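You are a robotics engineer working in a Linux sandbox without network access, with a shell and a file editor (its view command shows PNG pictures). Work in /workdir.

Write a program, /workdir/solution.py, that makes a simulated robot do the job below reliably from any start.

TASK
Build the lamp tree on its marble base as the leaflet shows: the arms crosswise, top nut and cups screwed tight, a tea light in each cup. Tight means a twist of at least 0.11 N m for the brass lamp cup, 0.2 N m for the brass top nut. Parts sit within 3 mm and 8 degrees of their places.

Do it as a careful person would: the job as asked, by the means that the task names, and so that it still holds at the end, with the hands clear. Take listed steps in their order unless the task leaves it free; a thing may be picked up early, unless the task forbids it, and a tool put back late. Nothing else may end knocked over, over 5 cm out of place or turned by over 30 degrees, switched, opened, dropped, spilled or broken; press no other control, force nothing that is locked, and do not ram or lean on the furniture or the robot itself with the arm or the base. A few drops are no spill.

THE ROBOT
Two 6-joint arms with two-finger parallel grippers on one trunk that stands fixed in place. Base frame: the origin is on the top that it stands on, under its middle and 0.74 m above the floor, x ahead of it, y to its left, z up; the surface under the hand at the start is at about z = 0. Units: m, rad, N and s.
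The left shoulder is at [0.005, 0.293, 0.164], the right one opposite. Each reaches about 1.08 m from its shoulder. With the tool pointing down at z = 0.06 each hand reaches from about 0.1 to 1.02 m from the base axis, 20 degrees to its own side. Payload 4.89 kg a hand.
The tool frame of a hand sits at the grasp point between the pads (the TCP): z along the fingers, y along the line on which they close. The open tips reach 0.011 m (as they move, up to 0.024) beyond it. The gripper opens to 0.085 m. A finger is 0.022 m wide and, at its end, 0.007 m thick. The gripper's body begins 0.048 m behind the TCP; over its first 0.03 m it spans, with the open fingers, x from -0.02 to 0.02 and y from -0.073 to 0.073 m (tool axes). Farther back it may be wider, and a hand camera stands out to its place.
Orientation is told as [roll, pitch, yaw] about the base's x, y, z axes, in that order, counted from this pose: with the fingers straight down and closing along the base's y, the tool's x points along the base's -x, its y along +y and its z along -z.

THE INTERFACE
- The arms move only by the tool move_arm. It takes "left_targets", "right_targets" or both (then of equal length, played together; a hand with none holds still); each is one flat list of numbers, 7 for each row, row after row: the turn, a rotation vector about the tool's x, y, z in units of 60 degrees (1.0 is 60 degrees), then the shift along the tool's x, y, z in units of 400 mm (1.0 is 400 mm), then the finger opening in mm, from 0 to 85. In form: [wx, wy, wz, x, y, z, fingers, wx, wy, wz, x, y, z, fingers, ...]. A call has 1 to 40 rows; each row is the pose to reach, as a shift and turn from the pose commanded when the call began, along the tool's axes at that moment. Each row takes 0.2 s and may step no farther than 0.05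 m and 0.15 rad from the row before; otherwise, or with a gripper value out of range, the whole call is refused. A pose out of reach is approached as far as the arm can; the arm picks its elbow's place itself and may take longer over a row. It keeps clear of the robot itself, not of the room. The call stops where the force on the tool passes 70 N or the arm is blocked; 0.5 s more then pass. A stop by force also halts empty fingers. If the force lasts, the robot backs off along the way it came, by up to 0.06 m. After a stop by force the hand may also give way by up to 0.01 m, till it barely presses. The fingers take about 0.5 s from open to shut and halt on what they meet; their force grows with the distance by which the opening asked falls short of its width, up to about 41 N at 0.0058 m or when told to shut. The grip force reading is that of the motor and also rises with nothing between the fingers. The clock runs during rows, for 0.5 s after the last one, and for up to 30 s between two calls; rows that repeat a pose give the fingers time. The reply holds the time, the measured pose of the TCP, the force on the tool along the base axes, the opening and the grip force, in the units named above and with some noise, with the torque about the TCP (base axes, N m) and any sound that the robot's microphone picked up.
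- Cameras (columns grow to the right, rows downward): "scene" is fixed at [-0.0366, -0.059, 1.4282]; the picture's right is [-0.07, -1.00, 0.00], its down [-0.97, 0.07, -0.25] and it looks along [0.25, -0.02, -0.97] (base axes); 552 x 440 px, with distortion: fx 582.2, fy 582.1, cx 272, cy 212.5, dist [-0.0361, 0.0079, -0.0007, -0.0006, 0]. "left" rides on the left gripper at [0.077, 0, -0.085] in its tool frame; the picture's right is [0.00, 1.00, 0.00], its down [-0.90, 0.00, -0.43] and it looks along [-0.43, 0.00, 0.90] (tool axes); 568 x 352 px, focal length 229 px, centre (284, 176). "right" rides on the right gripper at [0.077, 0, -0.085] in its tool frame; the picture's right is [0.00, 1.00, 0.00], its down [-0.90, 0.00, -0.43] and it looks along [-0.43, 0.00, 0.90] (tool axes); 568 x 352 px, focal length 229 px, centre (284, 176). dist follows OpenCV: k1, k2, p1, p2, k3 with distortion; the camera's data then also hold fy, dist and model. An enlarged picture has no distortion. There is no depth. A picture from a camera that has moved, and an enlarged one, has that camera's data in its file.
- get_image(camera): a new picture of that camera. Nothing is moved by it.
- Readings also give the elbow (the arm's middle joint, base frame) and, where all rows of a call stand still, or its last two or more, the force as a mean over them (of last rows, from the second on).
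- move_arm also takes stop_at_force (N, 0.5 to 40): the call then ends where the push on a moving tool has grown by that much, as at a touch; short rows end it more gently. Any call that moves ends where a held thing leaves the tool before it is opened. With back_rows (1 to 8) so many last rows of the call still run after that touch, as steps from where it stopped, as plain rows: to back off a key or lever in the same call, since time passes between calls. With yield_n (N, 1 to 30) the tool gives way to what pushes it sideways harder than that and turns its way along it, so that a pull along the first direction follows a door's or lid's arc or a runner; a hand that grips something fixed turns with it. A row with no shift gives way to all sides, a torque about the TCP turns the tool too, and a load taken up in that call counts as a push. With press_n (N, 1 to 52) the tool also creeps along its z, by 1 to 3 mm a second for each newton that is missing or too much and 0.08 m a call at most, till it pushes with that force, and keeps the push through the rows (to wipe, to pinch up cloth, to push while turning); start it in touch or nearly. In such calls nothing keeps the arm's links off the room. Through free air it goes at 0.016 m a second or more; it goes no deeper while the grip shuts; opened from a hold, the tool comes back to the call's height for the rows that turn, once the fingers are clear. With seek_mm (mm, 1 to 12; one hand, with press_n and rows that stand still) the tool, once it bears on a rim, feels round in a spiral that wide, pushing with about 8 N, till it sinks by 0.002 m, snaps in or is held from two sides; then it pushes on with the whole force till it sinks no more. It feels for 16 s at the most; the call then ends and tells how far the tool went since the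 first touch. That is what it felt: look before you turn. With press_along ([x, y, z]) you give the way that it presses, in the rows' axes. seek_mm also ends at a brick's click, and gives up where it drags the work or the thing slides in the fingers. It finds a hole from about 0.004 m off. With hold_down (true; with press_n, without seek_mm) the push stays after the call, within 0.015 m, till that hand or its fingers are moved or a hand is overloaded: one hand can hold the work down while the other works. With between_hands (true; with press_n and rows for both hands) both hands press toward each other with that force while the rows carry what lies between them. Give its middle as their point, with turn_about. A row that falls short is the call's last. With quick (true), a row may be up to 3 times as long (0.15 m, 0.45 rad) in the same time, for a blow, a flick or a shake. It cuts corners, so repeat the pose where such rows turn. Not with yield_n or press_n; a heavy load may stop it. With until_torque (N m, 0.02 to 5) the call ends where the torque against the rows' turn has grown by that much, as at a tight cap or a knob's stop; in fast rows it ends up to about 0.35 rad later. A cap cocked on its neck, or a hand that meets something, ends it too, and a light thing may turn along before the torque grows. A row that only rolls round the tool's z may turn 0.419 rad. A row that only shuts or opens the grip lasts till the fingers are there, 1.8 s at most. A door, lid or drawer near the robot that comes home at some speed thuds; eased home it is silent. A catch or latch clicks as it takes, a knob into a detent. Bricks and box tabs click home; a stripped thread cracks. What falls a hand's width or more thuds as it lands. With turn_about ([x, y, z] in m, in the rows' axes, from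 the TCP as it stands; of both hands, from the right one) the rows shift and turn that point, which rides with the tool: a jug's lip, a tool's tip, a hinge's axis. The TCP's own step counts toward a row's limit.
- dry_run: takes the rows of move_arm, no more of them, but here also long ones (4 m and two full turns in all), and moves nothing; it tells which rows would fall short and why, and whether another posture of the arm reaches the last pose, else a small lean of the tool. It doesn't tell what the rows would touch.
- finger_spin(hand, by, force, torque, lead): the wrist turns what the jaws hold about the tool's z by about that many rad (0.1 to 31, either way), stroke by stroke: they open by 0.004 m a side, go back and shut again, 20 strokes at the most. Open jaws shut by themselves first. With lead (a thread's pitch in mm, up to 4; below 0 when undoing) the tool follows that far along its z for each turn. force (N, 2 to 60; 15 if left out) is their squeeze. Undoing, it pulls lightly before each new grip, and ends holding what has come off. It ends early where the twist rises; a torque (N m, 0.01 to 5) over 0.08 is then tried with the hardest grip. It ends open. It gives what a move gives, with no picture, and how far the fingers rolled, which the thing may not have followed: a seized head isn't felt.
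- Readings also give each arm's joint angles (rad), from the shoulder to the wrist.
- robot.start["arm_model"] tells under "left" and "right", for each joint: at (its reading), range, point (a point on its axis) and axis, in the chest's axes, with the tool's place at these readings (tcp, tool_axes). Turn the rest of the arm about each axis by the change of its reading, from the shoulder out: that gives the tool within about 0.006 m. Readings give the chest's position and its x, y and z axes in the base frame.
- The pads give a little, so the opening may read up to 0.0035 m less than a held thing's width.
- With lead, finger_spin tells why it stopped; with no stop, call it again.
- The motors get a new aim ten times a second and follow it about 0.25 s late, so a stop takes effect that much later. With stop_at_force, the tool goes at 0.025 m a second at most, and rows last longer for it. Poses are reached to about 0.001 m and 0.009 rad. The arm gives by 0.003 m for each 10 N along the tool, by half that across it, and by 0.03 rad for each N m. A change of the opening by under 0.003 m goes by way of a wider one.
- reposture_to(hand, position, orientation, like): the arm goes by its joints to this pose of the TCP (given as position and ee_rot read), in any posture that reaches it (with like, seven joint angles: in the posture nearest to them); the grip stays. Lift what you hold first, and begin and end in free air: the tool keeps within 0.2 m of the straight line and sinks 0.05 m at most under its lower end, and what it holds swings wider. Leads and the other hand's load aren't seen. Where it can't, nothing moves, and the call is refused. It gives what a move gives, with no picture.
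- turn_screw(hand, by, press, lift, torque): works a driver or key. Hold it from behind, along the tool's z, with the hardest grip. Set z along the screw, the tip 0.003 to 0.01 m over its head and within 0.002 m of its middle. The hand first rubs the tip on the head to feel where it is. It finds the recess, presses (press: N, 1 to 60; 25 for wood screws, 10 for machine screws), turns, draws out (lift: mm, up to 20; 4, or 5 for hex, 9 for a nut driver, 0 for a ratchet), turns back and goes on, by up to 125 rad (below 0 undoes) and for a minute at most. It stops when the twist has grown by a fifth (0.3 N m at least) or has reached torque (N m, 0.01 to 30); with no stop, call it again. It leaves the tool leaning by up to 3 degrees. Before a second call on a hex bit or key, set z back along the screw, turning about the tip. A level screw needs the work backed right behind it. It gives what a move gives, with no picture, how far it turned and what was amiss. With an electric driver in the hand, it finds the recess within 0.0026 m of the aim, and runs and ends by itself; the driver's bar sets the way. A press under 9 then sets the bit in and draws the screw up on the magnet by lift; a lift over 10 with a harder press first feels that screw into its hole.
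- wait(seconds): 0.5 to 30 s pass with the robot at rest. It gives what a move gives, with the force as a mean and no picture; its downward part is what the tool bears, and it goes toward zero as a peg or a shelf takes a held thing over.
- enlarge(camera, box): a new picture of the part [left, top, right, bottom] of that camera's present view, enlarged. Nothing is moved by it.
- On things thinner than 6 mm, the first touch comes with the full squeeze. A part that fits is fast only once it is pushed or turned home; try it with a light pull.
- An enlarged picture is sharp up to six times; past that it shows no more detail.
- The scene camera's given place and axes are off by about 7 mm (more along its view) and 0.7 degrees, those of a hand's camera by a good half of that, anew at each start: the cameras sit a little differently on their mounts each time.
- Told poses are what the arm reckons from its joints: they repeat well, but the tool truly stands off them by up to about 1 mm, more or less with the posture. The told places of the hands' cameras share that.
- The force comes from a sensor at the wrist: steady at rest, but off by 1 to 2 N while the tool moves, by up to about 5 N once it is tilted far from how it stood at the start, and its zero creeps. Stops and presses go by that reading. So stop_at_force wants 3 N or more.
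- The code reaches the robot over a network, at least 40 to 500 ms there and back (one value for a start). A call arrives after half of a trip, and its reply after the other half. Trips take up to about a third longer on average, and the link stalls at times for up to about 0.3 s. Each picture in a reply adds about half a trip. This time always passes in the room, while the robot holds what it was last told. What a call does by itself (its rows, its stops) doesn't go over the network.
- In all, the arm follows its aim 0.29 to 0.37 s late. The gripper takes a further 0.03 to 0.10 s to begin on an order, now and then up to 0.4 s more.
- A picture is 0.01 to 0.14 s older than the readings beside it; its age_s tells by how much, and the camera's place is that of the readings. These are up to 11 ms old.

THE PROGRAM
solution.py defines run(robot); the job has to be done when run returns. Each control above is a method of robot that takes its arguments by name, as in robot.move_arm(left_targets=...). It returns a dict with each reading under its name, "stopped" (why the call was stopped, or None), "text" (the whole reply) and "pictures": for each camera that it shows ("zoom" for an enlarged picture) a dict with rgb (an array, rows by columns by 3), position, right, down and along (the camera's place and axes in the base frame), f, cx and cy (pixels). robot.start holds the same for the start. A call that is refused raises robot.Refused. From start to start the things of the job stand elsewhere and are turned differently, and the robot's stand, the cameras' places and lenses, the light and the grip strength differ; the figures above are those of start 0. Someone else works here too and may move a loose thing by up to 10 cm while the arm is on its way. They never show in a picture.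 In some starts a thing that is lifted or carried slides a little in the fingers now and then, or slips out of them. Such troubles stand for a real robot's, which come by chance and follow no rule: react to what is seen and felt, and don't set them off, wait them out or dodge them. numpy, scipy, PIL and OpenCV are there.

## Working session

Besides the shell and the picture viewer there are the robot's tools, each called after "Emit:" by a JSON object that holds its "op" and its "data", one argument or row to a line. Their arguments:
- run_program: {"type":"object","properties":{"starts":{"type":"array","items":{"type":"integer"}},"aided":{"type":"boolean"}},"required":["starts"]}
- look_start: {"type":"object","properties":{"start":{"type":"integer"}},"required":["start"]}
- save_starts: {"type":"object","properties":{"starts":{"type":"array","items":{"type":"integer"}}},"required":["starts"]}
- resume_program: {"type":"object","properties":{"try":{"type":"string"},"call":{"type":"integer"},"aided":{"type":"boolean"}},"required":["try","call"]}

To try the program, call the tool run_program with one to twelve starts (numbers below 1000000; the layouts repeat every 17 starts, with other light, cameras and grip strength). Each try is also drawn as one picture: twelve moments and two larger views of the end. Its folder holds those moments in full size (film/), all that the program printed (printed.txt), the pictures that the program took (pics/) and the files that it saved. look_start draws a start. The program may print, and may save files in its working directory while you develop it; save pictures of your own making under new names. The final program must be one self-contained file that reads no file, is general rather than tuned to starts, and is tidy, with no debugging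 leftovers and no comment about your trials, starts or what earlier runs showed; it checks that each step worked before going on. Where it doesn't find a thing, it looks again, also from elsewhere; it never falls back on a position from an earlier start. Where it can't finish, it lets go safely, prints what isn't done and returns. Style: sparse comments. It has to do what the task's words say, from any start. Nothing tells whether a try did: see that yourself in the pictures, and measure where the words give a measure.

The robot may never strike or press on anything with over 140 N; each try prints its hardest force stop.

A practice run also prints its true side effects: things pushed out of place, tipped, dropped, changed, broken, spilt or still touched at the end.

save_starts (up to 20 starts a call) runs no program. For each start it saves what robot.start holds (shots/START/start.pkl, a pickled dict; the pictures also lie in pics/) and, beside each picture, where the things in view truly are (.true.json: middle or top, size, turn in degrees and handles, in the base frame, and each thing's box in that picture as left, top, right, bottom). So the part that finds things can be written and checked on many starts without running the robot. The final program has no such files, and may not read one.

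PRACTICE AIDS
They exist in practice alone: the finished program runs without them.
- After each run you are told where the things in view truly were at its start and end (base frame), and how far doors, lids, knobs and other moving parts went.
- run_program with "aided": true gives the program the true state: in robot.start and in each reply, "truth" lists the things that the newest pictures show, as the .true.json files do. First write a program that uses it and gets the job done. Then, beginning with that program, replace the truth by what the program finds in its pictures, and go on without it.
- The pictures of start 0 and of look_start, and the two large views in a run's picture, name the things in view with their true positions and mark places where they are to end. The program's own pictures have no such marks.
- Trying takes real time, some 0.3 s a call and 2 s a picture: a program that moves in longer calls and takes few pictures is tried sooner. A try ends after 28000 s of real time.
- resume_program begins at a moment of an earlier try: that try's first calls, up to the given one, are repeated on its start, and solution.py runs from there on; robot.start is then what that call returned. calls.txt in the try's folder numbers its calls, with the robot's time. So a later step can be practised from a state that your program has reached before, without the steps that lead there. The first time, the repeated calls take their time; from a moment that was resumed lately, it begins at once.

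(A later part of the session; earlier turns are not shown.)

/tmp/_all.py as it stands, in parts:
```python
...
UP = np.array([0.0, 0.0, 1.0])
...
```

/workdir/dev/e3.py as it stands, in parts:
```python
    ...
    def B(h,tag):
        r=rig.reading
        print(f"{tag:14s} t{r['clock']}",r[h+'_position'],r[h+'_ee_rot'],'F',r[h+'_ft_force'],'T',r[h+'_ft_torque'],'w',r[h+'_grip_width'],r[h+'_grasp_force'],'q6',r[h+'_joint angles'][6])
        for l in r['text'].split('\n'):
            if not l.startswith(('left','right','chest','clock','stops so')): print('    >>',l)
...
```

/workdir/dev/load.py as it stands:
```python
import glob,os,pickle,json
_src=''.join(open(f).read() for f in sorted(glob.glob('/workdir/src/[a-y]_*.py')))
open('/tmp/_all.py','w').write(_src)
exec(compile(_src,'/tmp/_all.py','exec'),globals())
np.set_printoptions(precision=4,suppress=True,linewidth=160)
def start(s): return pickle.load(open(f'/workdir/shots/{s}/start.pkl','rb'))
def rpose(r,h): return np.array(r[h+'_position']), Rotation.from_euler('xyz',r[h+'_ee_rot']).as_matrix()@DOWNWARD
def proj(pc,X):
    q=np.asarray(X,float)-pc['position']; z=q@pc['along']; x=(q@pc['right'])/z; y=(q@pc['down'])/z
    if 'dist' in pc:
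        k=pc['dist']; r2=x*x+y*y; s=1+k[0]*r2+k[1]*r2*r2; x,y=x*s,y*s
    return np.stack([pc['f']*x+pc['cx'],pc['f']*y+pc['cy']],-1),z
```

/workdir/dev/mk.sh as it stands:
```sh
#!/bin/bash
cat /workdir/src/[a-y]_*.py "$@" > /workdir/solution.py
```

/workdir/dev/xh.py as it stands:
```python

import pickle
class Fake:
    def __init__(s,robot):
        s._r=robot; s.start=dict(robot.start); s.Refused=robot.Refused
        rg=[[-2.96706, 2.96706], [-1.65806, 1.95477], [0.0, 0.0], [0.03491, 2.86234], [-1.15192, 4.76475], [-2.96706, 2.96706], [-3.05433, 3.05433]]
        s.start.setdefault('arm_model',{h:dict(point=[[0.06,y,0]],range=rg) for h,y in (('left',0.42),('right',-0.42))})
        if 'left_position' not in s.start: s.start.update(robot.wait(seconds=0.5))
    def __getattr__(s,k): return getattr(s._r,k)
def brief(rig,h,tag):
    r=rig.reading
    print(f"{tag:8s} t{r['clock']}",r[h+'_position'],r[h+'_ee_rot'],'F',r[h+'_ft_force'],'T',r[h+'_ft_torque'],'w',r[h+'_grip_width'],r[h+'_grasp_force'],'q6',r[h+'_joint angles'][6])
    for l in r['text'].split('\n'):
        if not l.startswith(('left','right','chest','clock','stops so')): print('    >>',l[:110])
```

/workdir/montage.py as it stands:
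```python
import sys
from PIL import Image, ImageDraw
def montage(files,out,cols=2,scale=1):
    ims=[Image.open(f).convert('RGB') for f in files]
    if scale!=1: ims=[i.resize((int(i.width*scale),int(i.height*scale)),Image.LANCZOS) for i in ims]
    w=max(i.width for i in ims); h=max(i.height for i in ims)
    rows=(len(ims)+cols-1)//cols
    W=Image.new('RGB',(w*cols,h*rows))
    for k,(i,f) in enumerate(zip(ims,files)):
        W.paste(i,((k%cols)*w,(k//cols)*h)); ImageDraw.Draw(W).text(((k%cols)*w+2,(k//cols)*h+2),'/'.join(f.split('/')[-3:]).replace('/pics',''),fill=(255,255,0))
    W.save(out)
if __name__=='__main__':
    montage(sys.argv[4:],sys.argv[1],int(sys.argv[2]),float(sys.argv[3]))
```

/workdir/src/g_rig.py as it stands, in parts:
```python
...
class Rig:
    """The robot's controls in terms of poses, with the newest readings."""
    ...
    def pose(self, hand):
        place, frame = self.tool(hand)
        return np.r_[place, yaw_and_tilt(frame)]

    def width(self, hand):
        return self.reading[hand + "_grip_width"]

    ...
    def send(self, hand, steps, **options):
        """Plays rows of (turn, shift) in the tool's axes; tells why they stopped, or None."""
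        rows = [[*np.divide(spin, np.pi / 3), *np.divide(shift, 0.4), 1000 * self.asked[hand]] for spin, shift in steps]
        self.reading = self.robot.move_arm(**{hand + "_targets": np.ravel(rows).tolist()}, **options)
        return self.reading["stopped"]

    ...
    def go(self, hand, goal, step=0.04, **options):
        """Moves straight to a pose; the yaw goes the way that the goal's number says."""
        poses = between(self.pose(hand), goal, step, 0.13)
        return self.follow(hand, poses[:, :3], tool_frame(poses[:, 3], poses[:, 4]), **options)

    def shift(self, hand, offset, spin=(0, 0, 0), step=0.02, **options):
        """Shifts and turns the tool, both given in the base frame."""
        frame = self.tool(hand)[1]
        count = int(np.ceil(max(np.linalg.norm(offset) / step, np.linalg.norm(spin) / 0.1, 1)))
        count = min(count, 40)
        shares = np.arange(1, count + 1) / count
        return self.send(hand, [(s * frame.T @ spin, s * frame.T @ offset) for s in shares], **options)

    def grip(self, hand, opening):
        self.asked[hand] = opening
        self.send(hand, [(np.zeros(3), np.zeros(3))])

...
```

```bash
cd /workdir/dev; cat > e5.py <<'EOF'
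def run(robot):
    robot=Fake(robot); rig=Rig(robot); h='right'; B=lambda t:brief(rig,h,t)
    def truth(k):
        r=robot.get_image(camera=h); print('    truth',[(t['name'][:9],t['centre'],t['yaw'],t['tilt']) for t in r['truth'] if (k in t['name'] and t['centre'][1]>-0.05) or 'base' in t['name'] or 'long' in t['name']]); return r['truth']
    def roll(a,lead=0.001,step=0.4,**kw):
        n=int(np.ceil(abs(a)/step)); return rig.send(h,[([0,0,a*i/n],[0,0,lead*a*i/n/2/np.pi]) for i in range(1,n+1)],**kw)
    def rundown(w,lead,q0,q1):
        for k in range(9):
            s=roll(q1-rig.reading[h+'_joint angles'][6],lead,until_torque=0.05); B('roll')
            rig.grip(h,w+0.008)
            roll(q0-rig.reading[h+'_joint angles'][6],0)
            if s: break
            rig.grip(h,w-0.0015)
    B('begin')
    if rig.width(h)<0.02:
        rig.grip(h,0.066); y=rig.pose(h)[3]; rig.go(h,[0.404,-0.025,0.13,y,0]); rig.go(h,[0.404,-0.025,0.03,y,0]); rig.grip(h,0); B('shut')
        rig.go(h,[0.404,-0.025,0.14,y,0]); B('lift'); rig.go(h,[0.339,0.055,0.14,y,0]); rig.go(h,[0.339,0.055,0.128,y,0]); truth('cup')
        rig.shift(h,-UP*0.012,step=0.001,stop_at_force=4); B('touch')
    rig.asked[h]=0.0445
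    rig.shift(h,-UP*0.0005); B('press')
    rundown(0.046,0.001,-2.9,0.0); truth('cup')
    for t in (0.09,0.13,0.17,0.22,0.3,0.4,0.55):
        rig.reading=robot.finger_spin(hand=h,by=1.0,force=20,torque=t,lead=1.0); B('spin%.2f'%t); truth('cup')
        if rig.reading[h+'_joint angles'][6]>-1.2: rig.asked[h]=0.056; roll(-2.9-rig.reading[h+'_joint angles'][6],0)
EOF
./mk.sh xh.py e5.py
```

```text
(no output)
```

Emit:
{"op": "resume_program", "data": {
  "try": "005_start0",
  "call": 108,
  "aided": true
}}

```text
start 0: the program ran to its end; ended at 447 s after 64 calls; force stops 0; side effects: none; picture: runs/008_start0/film.png
truly, at the start (base frame, m): marble lamp base middle [0.24, 0.041, 0.084], turned 9.0 degrees; red bead middle [0.455, -0.113, 0.02], turned -78.0 degrees; long lamp arm middle [0.466, 0.266, 0.012], turned -96.0 degrees; tea light middle [0.325, -0.443, 0.009], turned -79.0 degrees; tea light middle [0.291, -0.11, 0.009], turned -174.0 degrees; green bead middle [0.407, 0.076, 0.028], turned 136.0 degrees; short lamp arm middle [0.33, 0.224, 0.012], turned 8.0 degrees; tea light middle [0.531, -0.337, 0.009], turned 42.0 degrees; tea light middle [0.413, -0.194, 0.009], turned 24.0 degrees; brass lamp cup middle [0.408, -0.399, 0.012], turned 79.0 degrees; brass lamp cup middle [0.273, -0.2, 0.012], turned 55.0 degrees; brass lamp cup middle [0.297, -0.286, 0.012], turned 93.0 degrees; brass lamp cup middle [0.404, -0.026, 0.012], turned 145.0 degrees; brass top nut middle [0.493, 0.067, 0.023], turned -28.0 degrees; lamp tree leaflet middle [0.635, 0.0, 0.133], turned -90.0 degrees
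truly, at the end (base frame, m): marble lamp base middle [0.24, 0.041, 0.084], turned 9.0 degrees; red bead middle [0.24, 0.041, 0.052], turned 16.0 degrees; long lamp arm middle [0.24, 0.041, 0.083], turned 8.0 degrees; tea light middle [0.291, -0.11, 0.009], turned -174.0 degrees; green bead middle [0.239, 0.041, 0.114], turned -178.0 degrees; short lamp arm middle [0.24, 0.041, 0.153], turned -81.0 degrees; tea light middle [0.531, -0.337, 0.009], turned 42.0 degrees; brass lamp cup middle [0.408, -0.399, 0.012], turned 79.0 degrees; brass lamp cup middle [0.273, -0.2, 0.012], turned 55.0 degrees; brass lamp cup middle [0.297, -0.286, 0.012], turned 93.0 degrees; brass lamp cup middle [0.404, -0.025, 0.012], turned 151.0 degrees; brass top nut middle [0.24, 0.041, 0.18], turned -49.0 degrees; lamp tree leaflet middle [0.635, 0.0, 0.133], turned -90.0 degrees; red pot middle [0.323, 0.455, 0.009], turned -90.0 degrees; yellow pot middle [0.255, 0.463, 0.009], turned -90.0 degrees
3, -0.003, 0.793] F [0.3, -0.2, 0.3] T [0.01, 0.04, 0.0] w 0.0449 0.1 q6 0.003
    truth [('marble la', [0.24, 0.041, 0.084], 9.0, 0), ('long lamp', [0.24, 0.04, 0.083], 9.0, 0), ('brass lam', [0.404, -0.025, 0.012], 151.0, 0)]
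spin0.09 t398.4 [0.3389, 0.0551, 0.1134] [0.0, -0.002, 2.697] F [-0.4, -0.1, 0.1] T [0.02, -0.06, -0.01] w 0.0129 0.0 q6 -1.902
    >> fingers rolled: 0.995
    >> strokes: 1
    truth [('marble la', [0.24, 0.041, 0.084], 9.0, 0), ('long lamp', [0.24, 0.041, 0.083], 8.0, 0), ('brass lam', [0.404, -0.025, 0.012], 151.0, 0)]
spin0.13 t405.8 [0.3388, 0.0551, 0.1133] [-0.002, -0.002, 1.697] F [0.2, -0.2, 0.5] T [0.02, 0.04, -0.01] w 0.0129 0.0 q6 -0.902
    >> fingers rolled: 0.995
    >> strokes: 1
    truth [('marble la', [0.24, 0.041, 0.084], 9.0, 0), ('long lamp', [0.24, 0.041, 0.083], 8.0, 0), ('brass lam', [0.404, -0.025, 0.012], 151.0, 0)]
spin0.17 t415.3 [0.3386, 0.0549, 0.1131] [0.0, -0.002, 2.697] F [0.1, -0.1, 0.2] T [0.01, 0.03, -0.02] w 0.0129 0.2 q6 -1.902
    >> fingers rolled: 0.995
    >> strokes: 1
    truth [('marble la', [0.24, 0.041, 0.084], 9.0, 0), ('long lamp', [0.24, 0.041, 0.083], 8.0, 0), ('brass lam', [0.404, -0.025, 0.012], 151.0, 0)]
spin0.22 t422.4 [0.3388, 0.055, 0.113] [-0.002, -0.004, 1.694] F [-0.1, 0.2, 0.4] T [-0.03, -0.01, 0.0] w 0.0129 0.0 q6 -0.901
    >> fingers rolled: 0.995
    >> strokes: 1
    truth [('marble la', [0.24, 0.041, 0.084], 9.0, 0), ('long lamp', [0.24, 0.041, 0.083], 7.0, 0), ('brass lam', [0.404, -0.025, 0.012], 151.0, 0)]
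spin0.30 t431.0 [0.3387, 0.0545, 0.1129] [0.002, 0.003, 2.695] F [-0.2, 0.1, -0.2] T [-0.02, -0.02, 0.01] w 0.0129 0.0 q6 -1.899
    >> fingers rolled: 0.995
    >> strokes: 1
    truth [('marble la', [0.24, 0.041, 0.084], 9.0, 0), ('long lamp', [0.24, 0.041, 0.083], 8.0, 0), ('brass lam', [0.404, -0.025, 0.012], 151.0, 0)]
spin0.40 t437.5 [0.3389, 0.0545, 0.1128] [0.0, -0.002, 1.697] F [-0.3, -0.3, 0.1] T [0.04, -0.04, 0.0] w 0.0129 0.1 q6 -0.902
    >> fingers rolled: 0.995
    >> strokes: 1
    truth [('marble la', [0.24, 0.041, 0.084], 9.0, 0), ('long lamp', [0.24, 0.041, 0.083], 7.0, 0), ('brass lam', [0.404, -0.025, 0.012], 151.0, 0)]
spin0.55 t446.4 [0.3392, 0.0546, 0.1126] [-0.002, 0.002, 2.695] F [-0.2, -0.2, 0.1] T [0.03, -0.02, 0.0] w 0.0129 0.0 q6 -1.901
    >> fingers rolled: 0.995
    >> strokes: 1
    truth [('marble la', [0.24, 0.041, 0.084], 9.0, 0), ('long lamp', [0.24, 0.041, 0.083], 8.0, 0), ('brass lam', [0.404, -0.025, 0.012], 151.0, 0)]
```

```bash
cd /workdir; cut -c1-200 runs/008*/printed.txt | head -24
```

```text
begin    t312.3 [0.3387, 0.0569, 0.1186] [0.002, 0.0, -2.496] F [-0.3, 0.5, 1.7] T [0.0, -0.03, 0.0] w 0.0 30.8 q6 -2.99
    >> stopped in row 12 (right hand): the force on the tool changed by as much as was asked; the commanded pose now 
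shut     t317.3 [0.3688, 0.0175, 0.1129] [0.009, -0.005, -2.519] F [-0.1, 0.4, 0.1] T [-0.06, -0.02, 0.01] w 0.0 31.0 q6 -3.058
lift     t318.3 [0.3709, 0.0153, 0.1149] [0.009, -0.005, -2.519] F [0.0, 0.4, -0.4] T [-0.07, 0.0, 0.01] w 0.0 30.7 q6 -3.063
    truth [('marble la', [0.24, 0.041, 0.084], 9.0, 0), ('long lamp', [0.24, 0.04, 0.083], 9.0, 0), ('brass lam', [0.404, -0.025, 0.012], 151.0, 0)]
touch    t323.8 [0.3393, 0.055, 0.1187] [0.0, 0.002, -2.492] F [0.0, 0.0, 0.9] T [0.0, -0.03, 0.01] w 0.0 30.8 q6 -2.997
    >> stopped in row 12 (right hand): the force on the tool changed by as much as was asked; the commanded pose now 
press    t325.2 [0.3397, 0.0544, 0.1181] [0.002, 0.002, -2.492] F [-0.2, 0.0, 0.2] T [0.03, -0.03, 0.0] w 0.0449 0.1 q6 -2.997
roll     t328.0 [0.3397, 0.0544, 0.1181] [-0.002, 0.0, 0.789] F [0.2, 0.2, 0.5] T [-0.04, 0.03, 0.01] w 0.0449 0.1 q6 0.005
roll     t335.3 [0.3393, 0.0548, 0.1175] [-0.003, -0.002, 0.789] F [0.1, 0.1, 0.0] T [-0.01, 0.02, 0.0] w 0.0449 0.1 q6 0.005
roll     t342.6 [0.3391, 0.0548, 0.1167] [-0.002, -0.003, 0.796] F [0.1, 0.3, 0.4] T [-0.03, 0.02, -0.01] w 0.0449 0.1 q6 -0.002
roll     t349.7 [0.3391, 0.055, 0.1163] [-0.004, 0.0, 0.787] F [-0.1, 0.1, 0.2] T [-0.01, -0.02, 0.0] w 0.0449 0.1 q6 0.007
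roll     t356.9 [0.3392, 0.0548, 0.1154] [-0.004, -0.002, 0.791] F [0.0, 0.0, 0.2] T [0.0, 0.01, 0.0] w 0.0449 0.1 q6 0.005
roll     t363.8 [0.339, 0.0546, 0.1151] [-0.003, -0.003, 0.796] F [-0.1, 0.2, 0.3] T [-0.02, 0.0, 0.0] w 0.0449 0.0 q6 0.0
roll     t371.2 [0.339, 0.0548, 0.1147] [-0.004, -0.002, 0.791] F [0.2, 0.1, 0.2] T [-0.01, 0.02, 0.0] w 0.0449 0.0 q6 0.005
roll     t378.3 [0.3393, 0.0544, 0.114] [-0.002, -0.003, 0.783] F [0.0, 0.0, 0.6] T [0.01, -0.01, 0.0] w 0.0449 0.1 q6 0.01
roll     t385.5 [0.3389, 0.0545, 0.1138] [-0.003, -0.003, 0.793] F [0.3, -0.2, 0.3] T [0.01, 0.04, 0.0] w 0.0449 0.1 q6 0.003
    truth [('marble la', [0.24, 0.041, 0.084], 9.0, 0), ('long lamp', [0.24, 0.04, 0.083], 9.0, 0), ('brass lam', [0.404, -0.025, 0.012], 151.0, 0)]
spin0.09 t398.4 [0.3389, 0.0551, 0.1134] [0.0, -0.002, 2.697] F [-0.4, -0.1, 0.1] T [0.02, -0.06, -0.01] w 0.0129 0.0 q6 -1.902
    >> fingers rolled: 0.995
    >> strokes: 1
    truth [('marble la', [0.24, 0.041, 0.084], 9.0, 0), ('long lamp', [0.24, 0.041, 0.083], 8.0, 0), ('brass lam', [0.404, -0.025, 0.012], 151.0, 0)]
spin0.13 t405.8 [0.3388, 0.0551, 0.1133] [-0.002, -0.002, 1.697] F [0.2, -0.2, 0.5] T [0.02, 0.04, -0.01] w 0.0129 0.0 q6 -0.902
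    >> fingers rolled: 0.995
```

Emit:
{"op": "save_starts", "data": {
  "starts": [17,18,19,20,21,22,23,24,25,26,27,28,29,30,31,32,33]
}}

```text
shots/17: start.pkl, pics/000_scene.true.json, pics/000_right.true.json, pics/000_left.true.json
shots/18: start.pkl, pics/000_scene.true.json, pics/000_right.true.json, pics/000_left.true.json
shots/19: start.pkl, pics/000_scene.true.json, pics/000_right.true.json, pics/000_left.true.json
shots/20: start.pkl, pics/000_scene.true.json, pics/000_right.true.json, pics/000_left.true.json
shots/21: start.pkl, pics/000_scene.true.json, pics/000_right.true.json, pics/000_left.true.json
shots/22: start.pkl, pics/000_scene.true.json, pics/000_right.true.json, pics/000_left.true.json
shots/23: start.pkl, pics/000_scene.true.json, pics/000_right.true.json, pics/000_left.true.json
shots/24: start.pkl, pics/000_scene.true.json, pics/000_right.true.json, pics/000_left.true.json
shots/25: start.pkl, pics/000_scene.true.json, pics/000_right.true.json, pics/000_left.true.json
shots/26: start.pkl, pics/000_scene.true.json, pics/000_right.true.json, pics/000_left.true.json
shots/27: start.pkl, pics/000_scene.true.json, pics/000_right.true.json, pics/000_left.true.json
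shots/28: start.pkl, pics/000_scene.true.json, pics/000_right.true.json, pics/000_left.true.json
shots/29: start.pkl, pics/000_scene.true.json, pics/000_right.true.json, pics/000_left.true.json
shots/30: start.pkl, pics/000_scene.true.json, pics/000_right.true.json, pics/000_left.true.json
shots/31: start.pkl, pics/000_scene.true.json, pics/000_right.true.json, pics/000_left.true.json
shots/32: start.pkl, pics/000_scene.true.json, pics/000_right.true.json, pics/000_left.true.json
shots/33: start.pkl, pics/000_scene.true.json, pics/000_right.true.json, pics/000_left.true.json
```

```bash
cd /workdir; ls runs/005_start0/pics/*.png | grep -v 000_ | awk '{print NR": "$0}' | sed 's#runs/005_start0/pics/##' | tr '\n' ' '; F=($(ls runs/005_start0/pics/*.png | grep -v 000_)); python3 montage.py /tmp/a.png 3 1 ${F[1]} ${F[5]} ${F[9]} ${F[13]} ${F[17]} ${F[25]} ${F[29]} ${F[31]} ${F[33]}
cd dev; cat > t5.py <<'EOF'
from load import *
ims=[]
for s in range(0,34):
    st=start(s); ims.append(cv2.resize(st['pictures']['left' if s%2 else 'right']['rgb'],None,fx=0.5,fy=0.5,interpolation=cv2.INTER_AREA))
ims+=[ims[0]*0]*2
cv2.imwrite('/tmp/b.png',np.vstack([np.hstack(ims[i:i+6]) for i in range(0,36,6)])[:,:,::-1])
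EOF
python3 t5.py
```

```text
1: 008_left.png 2: 016_left.png 3: 018_left.png 4: 022_left.png 5: 028_left.png 6: 036_left.png 7: 039_left.png 8: 042_left.png 9: 049_left.png 10: 057_left.png 11: 060_left.png 12: 063_left.png 13: 071_left.png 14: 078_left.png 15: 080_left.png 16: 084_left.png 17: 091_left.png 18: 099_left.png 19: 101_left.png 20: 104_left.png 21: 107_left.png 22: 110_left.png 23: 113_left.png 24: 116_left.png 25: 124_right.png 26: 131_right.png 27: 134_right.png 28: 136_right.png 29: 139_right.png 30: 142_right.png 31: 148_right.png 32: 155_right.png 33: 158_right.png 34: 161_right.png 
```

View /tmp/a.png

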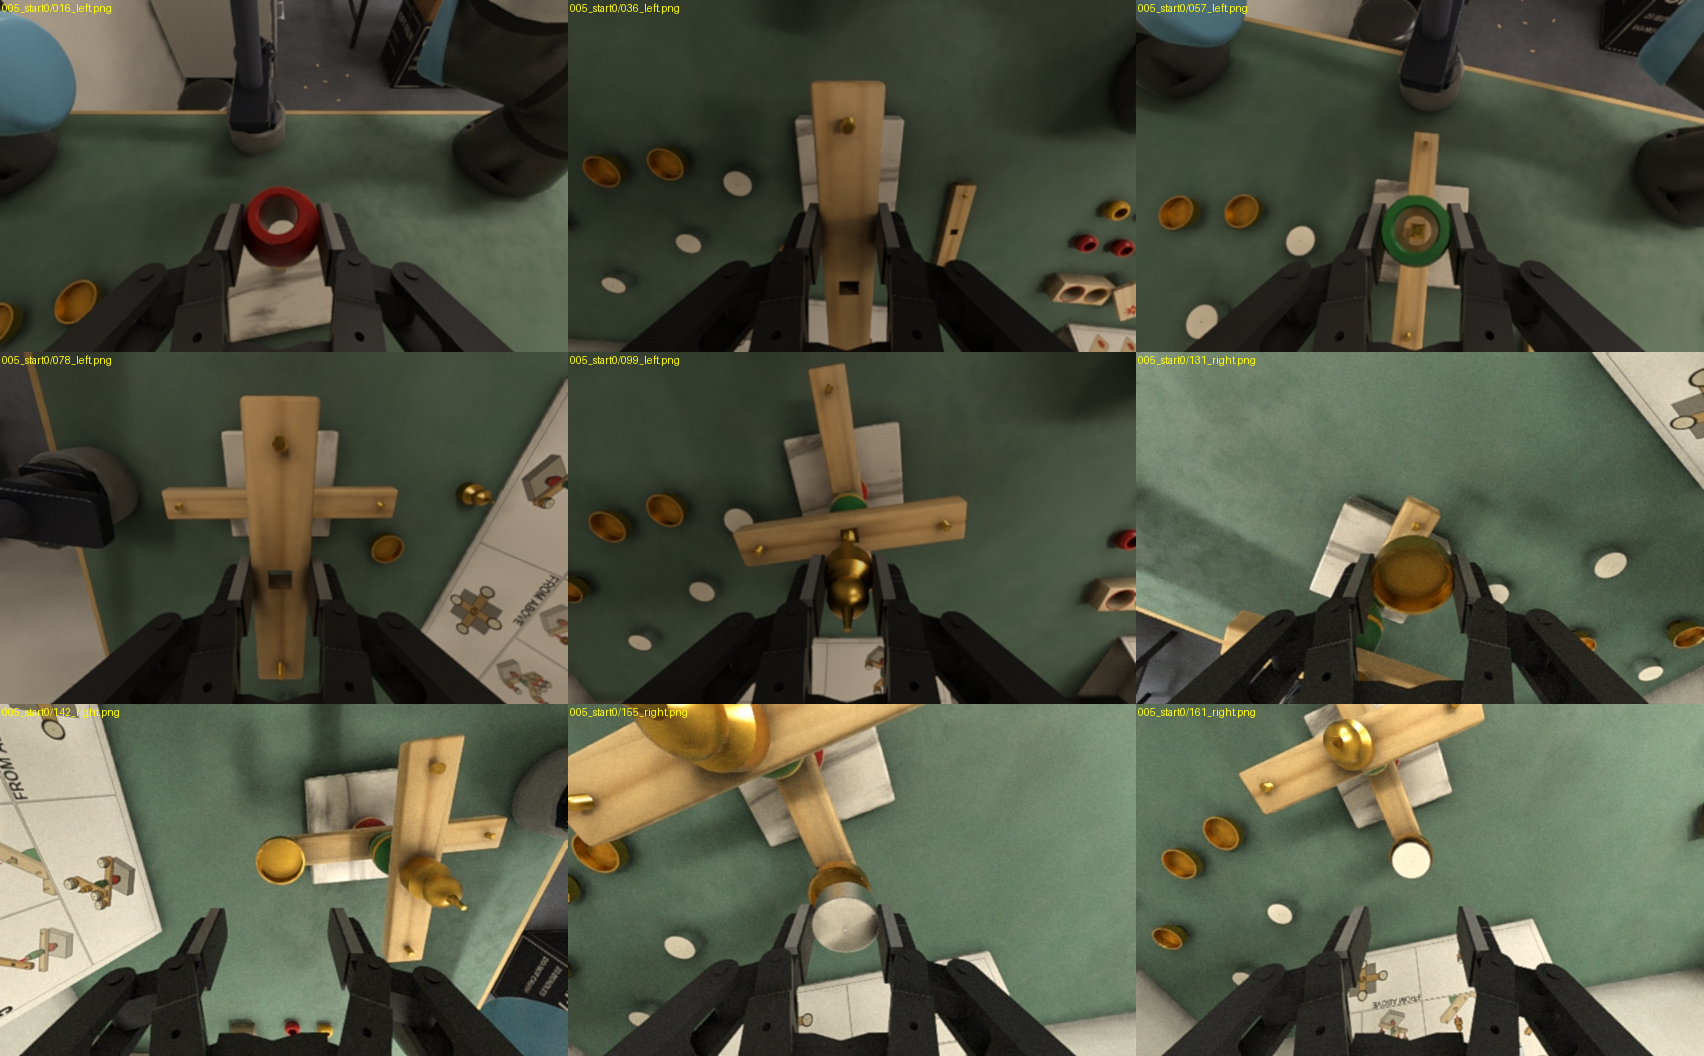

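View /tmp/b.png

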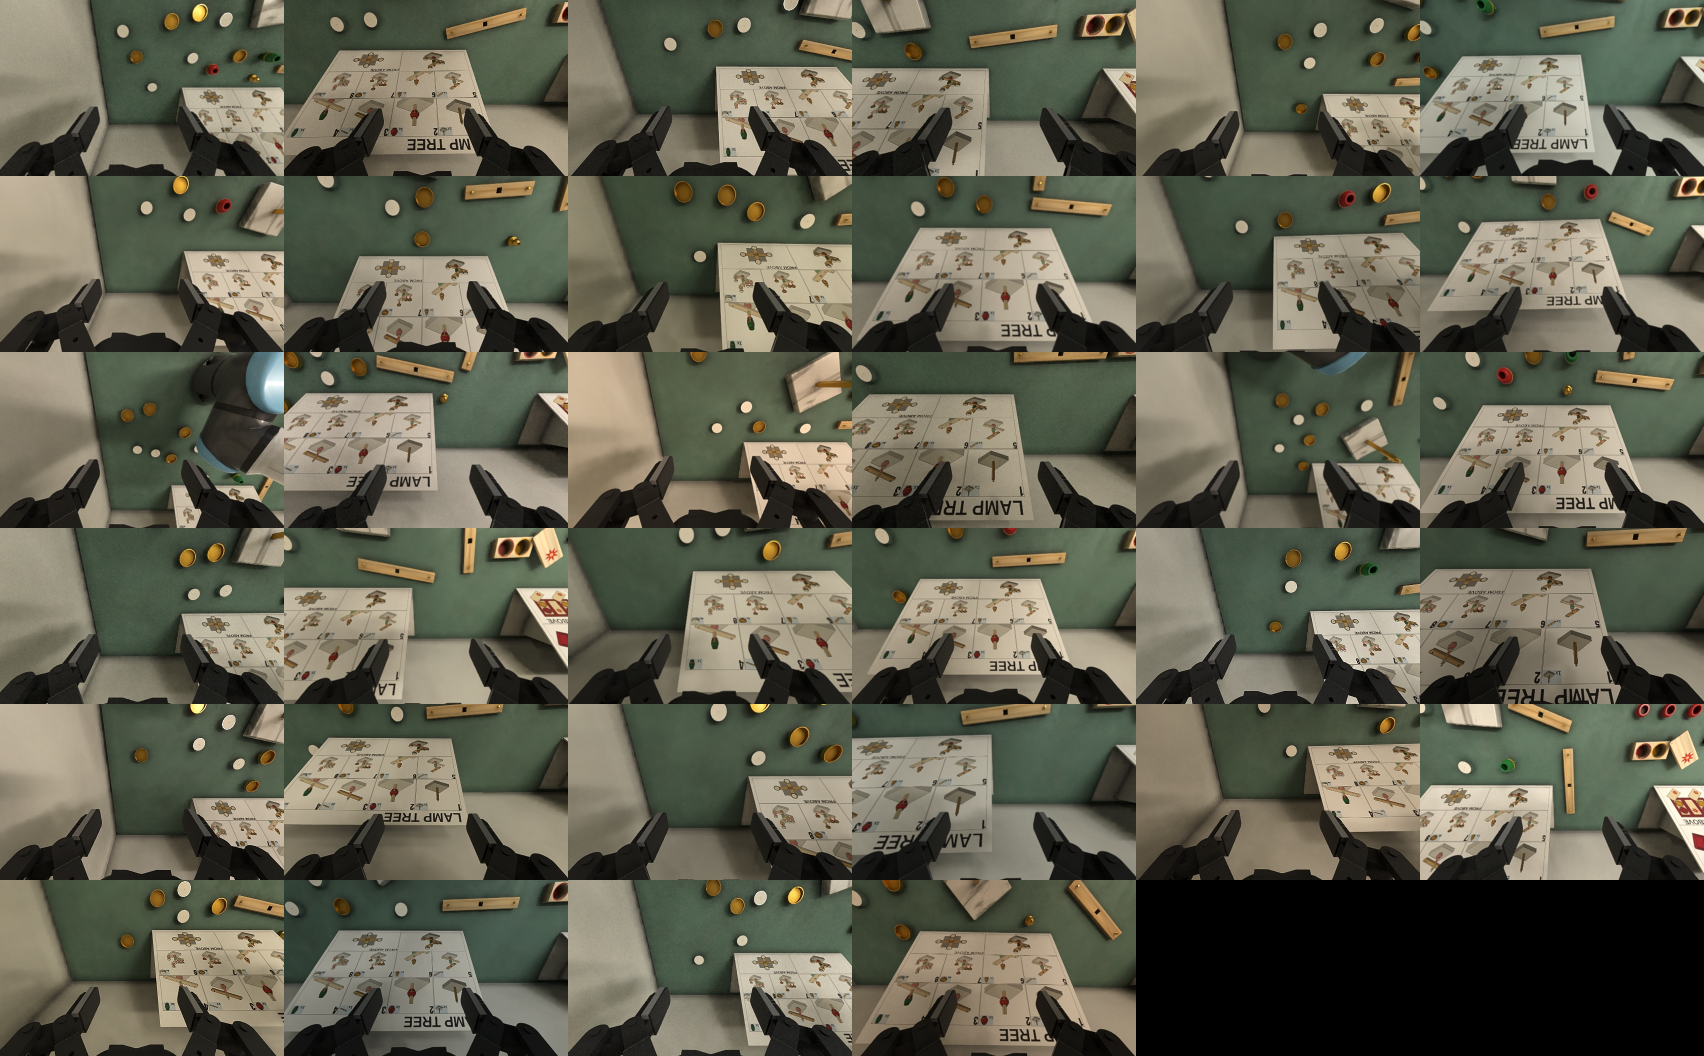

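```bash
cd /workdir && ls && ls src dev runs && wc -l src/* dev/* && cat dev/mk.sh && cat src/a_head.py src/b_body.py src/c_parts.py
```

```text
dev
montage.py
pics
runs
shots
solution.py
src
start0
dev:
e1.py
e2.py
e3.py
e4.py
e5.py
load.py
mk.sh
t1.py
t2.py
t3.py
t4.py
t5.py
xh.py
xlib.py

runs:
002_start0
003_start0
004_start0
005_start0
006_start0
007_start0
008_start0

src:
a_head.py
b_body.py
c_parts.py
d_plan.py
g_rig.py
   50 src/a_head.py
   91 src/b_body.py
   62 src/c_parts.py
  127 src/d_plan.py
   66 src/g_rig.py
   26 dev/e1.py
   21 dev/e2.py
   75 dev/e3.py
   32 dev/e4.py
   24 dev/e5.py
   12 dev/load.py
    2 dev/mk.sh
   29 dev/t1.py
   23 dev/t2.py
   21 dev/t3.py
    9 dev/t4.py
    6 dev/t5.py
   14 dev/xh.py
   49 dev/xlib.py
  739 total
#!/bin/bash
cat /workdir/src/[a-y]_*.py "$@" > /workdir/solution.py
"""Builds the lamp tree: red bead, long arm, green bead, short arm, top nut, four cups, four tea lights."""
from collections import namedtuple

import cv2
import numpy as np
from scipy import ndimage
from scipy.spatial.transform import Rotation

UP = np.array([0.0, 0.0, 1.0])
DOWNWARD = np.diag([-1.0, 1.0, -1.0])
MIRROR = np.array([1.0, -1.0, 1.0])


class Trouble(Exception):
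    """A step did not work out."""


def turn(vector):
    return Rotation.from_rotvec(vector).as_matrix()


def turn_vector(matrix):
    return Rotation.from_matrix(matrix).as_rotvec()


def about_z(angle):
    return turn(np.multiply.outer(angle, UP))


def wrap(angle, period=2 * np.pi):
    return (angle + period / 2) % period - period / 2


def unit(v):
    return v / np.maximum(np.linalg.norm(v, axis=-1, keepdims=True), 1e-12)


def heading(frame):
    return np.arctan2(frame[1, 0], frame[0, 0])


def tool_frame(yaw, tilt):
    """A negative tilt leans the hand away from its camera, which brings the camera over the fingers."""
    return about_z(yaw) @ turn(np.multiply.outer(tilt, [0.0, -1.0, 0.0])) @ DOWNWARD


def yaw_and_tilt(frame):
    yaw = np.arctan2(-frame[0, 1], frame[1, 1])
    ahead = frame[:2, 2] @ [np.cos(yaw), np.sin(yaw)]
    return yaw, np.arctan2(ahead, -frame[2, 2])


# ---------------------------------------------------------------- the robot's body

SHOULDER_OUT, FOREARM_OUT, WRIST_OUT = 0.138, 0.007, 0.134
UPPER_ARM, FOREARM, WRIST_LINK, TOOL_LENGTH = 0.425, 0.392, 0.1, 0.242
CAMERA_AT = np.array([0.077, 0.0, -0.085])
MAST = np.array([[0, 0, 0.02, 0.055], [0, 0, 0.06, 0.05], [0.025, 0, 0.1, 0.045], [-0.04, 0, 0.1, 0.045],
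                 [-0.09, 0, 0.1, 0.045]] + [[-0.28 * h, 0, 0.11 + h, 0.03] for h in np.arange(0.03, 1.0, 0.035)])


def fingertip(opening):
    """How far the fingertips reach beyond the TCP."""
    return np.sqrt(0.057 ** 2 - (opening / 2 - 0.0055) ** 2) - 0.0323


def hand_balls(opening):
    """Balls (x, y, z, radius) in the tool frame that cover the gripper and its camera."""
    tip, half = fingertip(opening), opening / 2
    balls = [[0, 0, -0.135, 0.043], [0, 0, -0.1, 0.043], [-0.032, 0, -0.088, 0.022],
             [0.052, 0, -0.103, 0.012], [0.083, 0, -0.098, 0.024], [0, 0, -0.068, 0.023]]
    for s in (-1, 1):
        balls += [[0, s * 0.028, -0.07, 0.024], [0, s * 0.054, -0.066, 0.022],
                  [0, s * (half / 2 + 0.037), tip / 2 - 0.056, 0.018],
                  [0, s * (half + 0.004), tip - 0.05, 0.015], [0, s * (half + 0.02), tip - 0.052, 0.015]]
        balls += [[x, s * (half + 0.004 + 0.1 * back), tip - back, 0.006 + 0.05 * back]
                  for x in (-0.006, 0.006) for back in (0.006, 0.018, 0.03)]
    return np.array(balls)


class Arm:
    """Kinematics of one arm, elbow up and wrist outward; the left arm mirrors the right."""

    def __init__(self, name, start):
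        model = start["arm_model"][name]
        self.name = name
        self.flip = MIRROR if name == "left" else np.ones(3)
        self.shoulder = (np.array(model["point"][0]) + [0, 0, start["chest position"][2]]) * self.flip
        self.limits = np.delete(np.array(model["range"]), 2, axis=0)

    def solve(self, place, frame):
        """Joint angles for tool poses; NaN where a pose is out of reach or near a limit."""
        frame = frame * self.flip[:, None] * self.flip
        x, z = frame[..., 0], frame[..., 2]
        wrist = place * self.flip - TOOL_LENGTH * z - self.shoulder
        with np.errstate(invalid="ignore"):
            reach = np.sqrt(wrist[..., 0] ** 2 + wrist[..., 1] ** 2 - WRIST_OUT ** 2)
            pan = np.arctan2(wrist[..., 1], wrist[..., 0]) - np.arctan2(WRIST_OUT, reach)
            ahead, inward = self._plane(pan)
            bend = np.arccos(np.sum(z * inward, -1))
            pitch = np.arctan2(-np.sum(z * ahead, -1), -z[..., 2])
            link = np.cos(pitch)[..., None] * ahead - np.sin(pitch)[..., None] * UP
            a, b = reach - WRIST_LINK * np.cos(pitch), wrist[..., 2] + WRIST_LINK * np.sin(pitch)
            elbow = np.arccos((a * a + b * b - UPPER_ARM ** 2 - FOREARM ** 2) / (2 * UPPER_ARM * FOREARM))
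            lift = np.arctan2(a, b) - np.arctan2(FOREARM * np.sin(elbow), UPPER_ARM + FOREARM * np.cos(elbow))
            roll = np.arctan2(-np.sum(x * np.cross(z, link), -1), -np.sum(x * link, -1))
            q = np.stack([pan, lift, elbow, lift + elbow - pitch, bend, roll], -1)
            good = ((q > self.limits[:, 0] + 0.06) & (q < self.limits[:, 1] - 0.06)).all(-1)
            good &= (reach > 0.08) & (elbow > 0.25) & (np.sin(bend) > 0.35)
        return np.where(good[..., None], q, np.nan)

    @staticmethod
    def _plane(pan):
        c, s, zero = np.cos(pan), np.sin(pan), np.zeros_like(pan)
        return np.stack([c, s, zero], -1), np.stack([-s, c, zero], -1)

    def link_balls(self, q):
        """Centres (poses, balls, 3) and radii of balls that cover the links, from the foot to the wrist."""
        ahead, inward = self._plane(q[:, 0])

        def slanted(angle):
            return np.sin(angle)[:, None] * ahead + np.cos(angle)[:, None] * UP

        upper, fore = slanted(q[:, 1]), slanted(q[:, 1] + q[:, 2])
        pitch = q[:, 1] + q[:, 2] - q[:, 3]
        link = slanted(pitch + np.pi / 2)
        tool = np.cos(q[:, 4:5]) * inward - np.sin(q[:, 4:5]) * slanted(pitch)
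        shoulder = self.shoulder + 0 * ahead
        elbow = shoulder + UPPER_ARM * upper
        knuckle = elbow + FOREARM * fore
        wrist = knuckle + WRIST_OUT * inward
        balls = [(shoulder + h * UP, r) for h, r in ((-0.15, 0.078), (-0.1, 0.066), (-0.05, 0.064), (0.01, 0.068))]
        balls += [(shoulder + d * inward, r) for d, r in ((0.06, 0.063), (0.11, 0.064), (0.15, 0.07))]
        balls += [(shoulder + SHOULDER_OUT * inward + d * upper, 0.056) for d in np.linspace(0.07, 0.355, 7)]
        balls += [(elbow + d * inward, r) for d, r in ((0.15, 0.07), (0.09, 0.064), (0.03, 0.063))]
        balls += [(elbow + FOREARM_OUT * inward + d * fore, r)
                  for d, r in zip(np.linspace(0.04, 0.35, 9), [0.054, 0.048] + [0.043] * 7)]
        balls += [(knuckle + d * inward, r) for d, r in ((-0.015, 0.05), (0.04, 0.043), (0.085, 0.043))]
        balls += [(wrist + d * link, r) for d, r in ((-0.017, 0.048), (0.025, 0.043), (0.06, 0.043))]
        balls += [(wrist + WRIST_LINK * link + d * tool, r) for d, r in ((-0.017, 0.048), (0.03, 0.043), (0.07, 0.043))]
        return np.stack([c for c, _ in balls], 1) * self.flip, np.array([r for _, r in balls])


# ---------------------------------------------------------------- the parts (origin at the middle of the foot)

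SLAB_HALF, SLAB_TOP, POST_HALF, POST_TOP, TIP_TOP = 0.065, 0.030, 0.006, 0.154, 0.168
BAR_HALF, BAR_TOP, STUD_TOP, STUD_INSET = 0.015, 0.014, 0.023, 0.016
BAR_REACH = {"long arm": 0.116, "short arm": 0.084}
CUP_FLOOR = 0.013

# Round parts: (radius, height) from the foot to the top.
PROFILE = {
    "red bead": [(0.0135, 0), (0.0135, 0.004), (0.018, 0.009), (0.021, 0.02), (0.018, 0.031), (0.0135, 0.036), (0.0135, 0.04)],
    "green bead": [(0.0135, 0), (0.0135, 0.004), (0.016, 0.012), (0.018, 0.0275), (0.016, 0.043), (0.0135, 0.051), (0.0135, 0.055)],
    "top nut": [(0.0135, 0), (0.0135, 0.014), (0.01, 0.02), (0.0105, 0.028), (0.003, 0.037), (0.0015, 0.046)],
    "cup": [(0.012, 0), (0.012, 0.008), (0.023, 0.011), (0.023, 0.023)],
    "tea light": [(0.019, 0), (0.019, 0.015)],
}
WIDTH = {kind: 2 * max(r for r, _ in profile) for kind, profile in PROFILE.items()}
WIDTH.update({kind: 2 * BAR_HALF for kind in BAR_REACH})
HEIGHT = {kind: profile[-1][1] for kind, profile in PROFILE.items()}
HEIGHT.update({kind: BAR_TOP for kind in BAR_REACH}, base=TIP_TOP)


def prism(middle, half=(0, 0), yaw=0.0, radius=0.0, low=0.0, high=0.0, slope=0.0):
    """An upright obstacle with rounded corners; with a slope it rises as a wedge along its x."""
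    return [middle[0], middle[1], yaw, half[0], half[1], radius, low, high, slope]


class Part:
    def __init__(self, kind, place, frame=np.eye(3)):
        self.kind, self.place, self.frame = kind, np.array(place, float), np.array(frame, float)
        self.fitted = False

    @property
    def upright(self):
        return self.frame[2, 2] > 0.95

    def at(self, points):
        return self.place + np.asarray(points, float) @ self.frame.T

    def balls(self):
        """Balls (x, y, z, radius) in the part's own frame that cover it."""
        if self.kind in BAR_REACH:
            end = BAR_REACH[self.kind] - 0.009
            return np.array([[x, y, 0.009, 0.012] for x in np.linspace(-end, end, 15) for y in (-0.006, 0.006)])
        radius, height = WIDTH[self.kind] / 2, HEIGHT[self.kind]
        if height > 1.2 * radius:
            return np.array([[0, 0, z, radius] for z in (0.75 * radius, height - 0.75 * radius)])
        ring = np.arange(8) * np.pi / 4
        return np.array([[(radius - 0.01) * np.cos(a), (radius - 0.01) * np.sin(a), height / 2, 0.012] for a in ring])

    def prisms(self):
        z, yaw = self.place[2], heading(self.frame)
        if self.kind == "base":
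            return [prism(self.place, (SLAB_HALF, SLAB_HALF), yaw, high=z + SLAB_TOP),
                    prism(self.place, (POST_HALF, POST_HALF), yaw, high=z + TIP_TOP)]
        middle = self.at([0, 0, HEIGHT[self.kind] / 2])
        if self.kind in BAR_REACH:
            return [prism(middle, (BAR_REACH[self.kind], BAR_HALF), yaw, low=middle[2] - 0.008, high=middle[2] + 0.016)]
        half = max(HEIGHT[self.kind], 0.021) / 2 if self.upright else max(HEIGHT[self.kind], WIDTH[self.kind]) / 2
        radius = WIDTH[self.kind] / 2 if self.upright else half
        return [prism(middle, radius=radius, low=middle[2] - half, high=middle[2] + half)]
```

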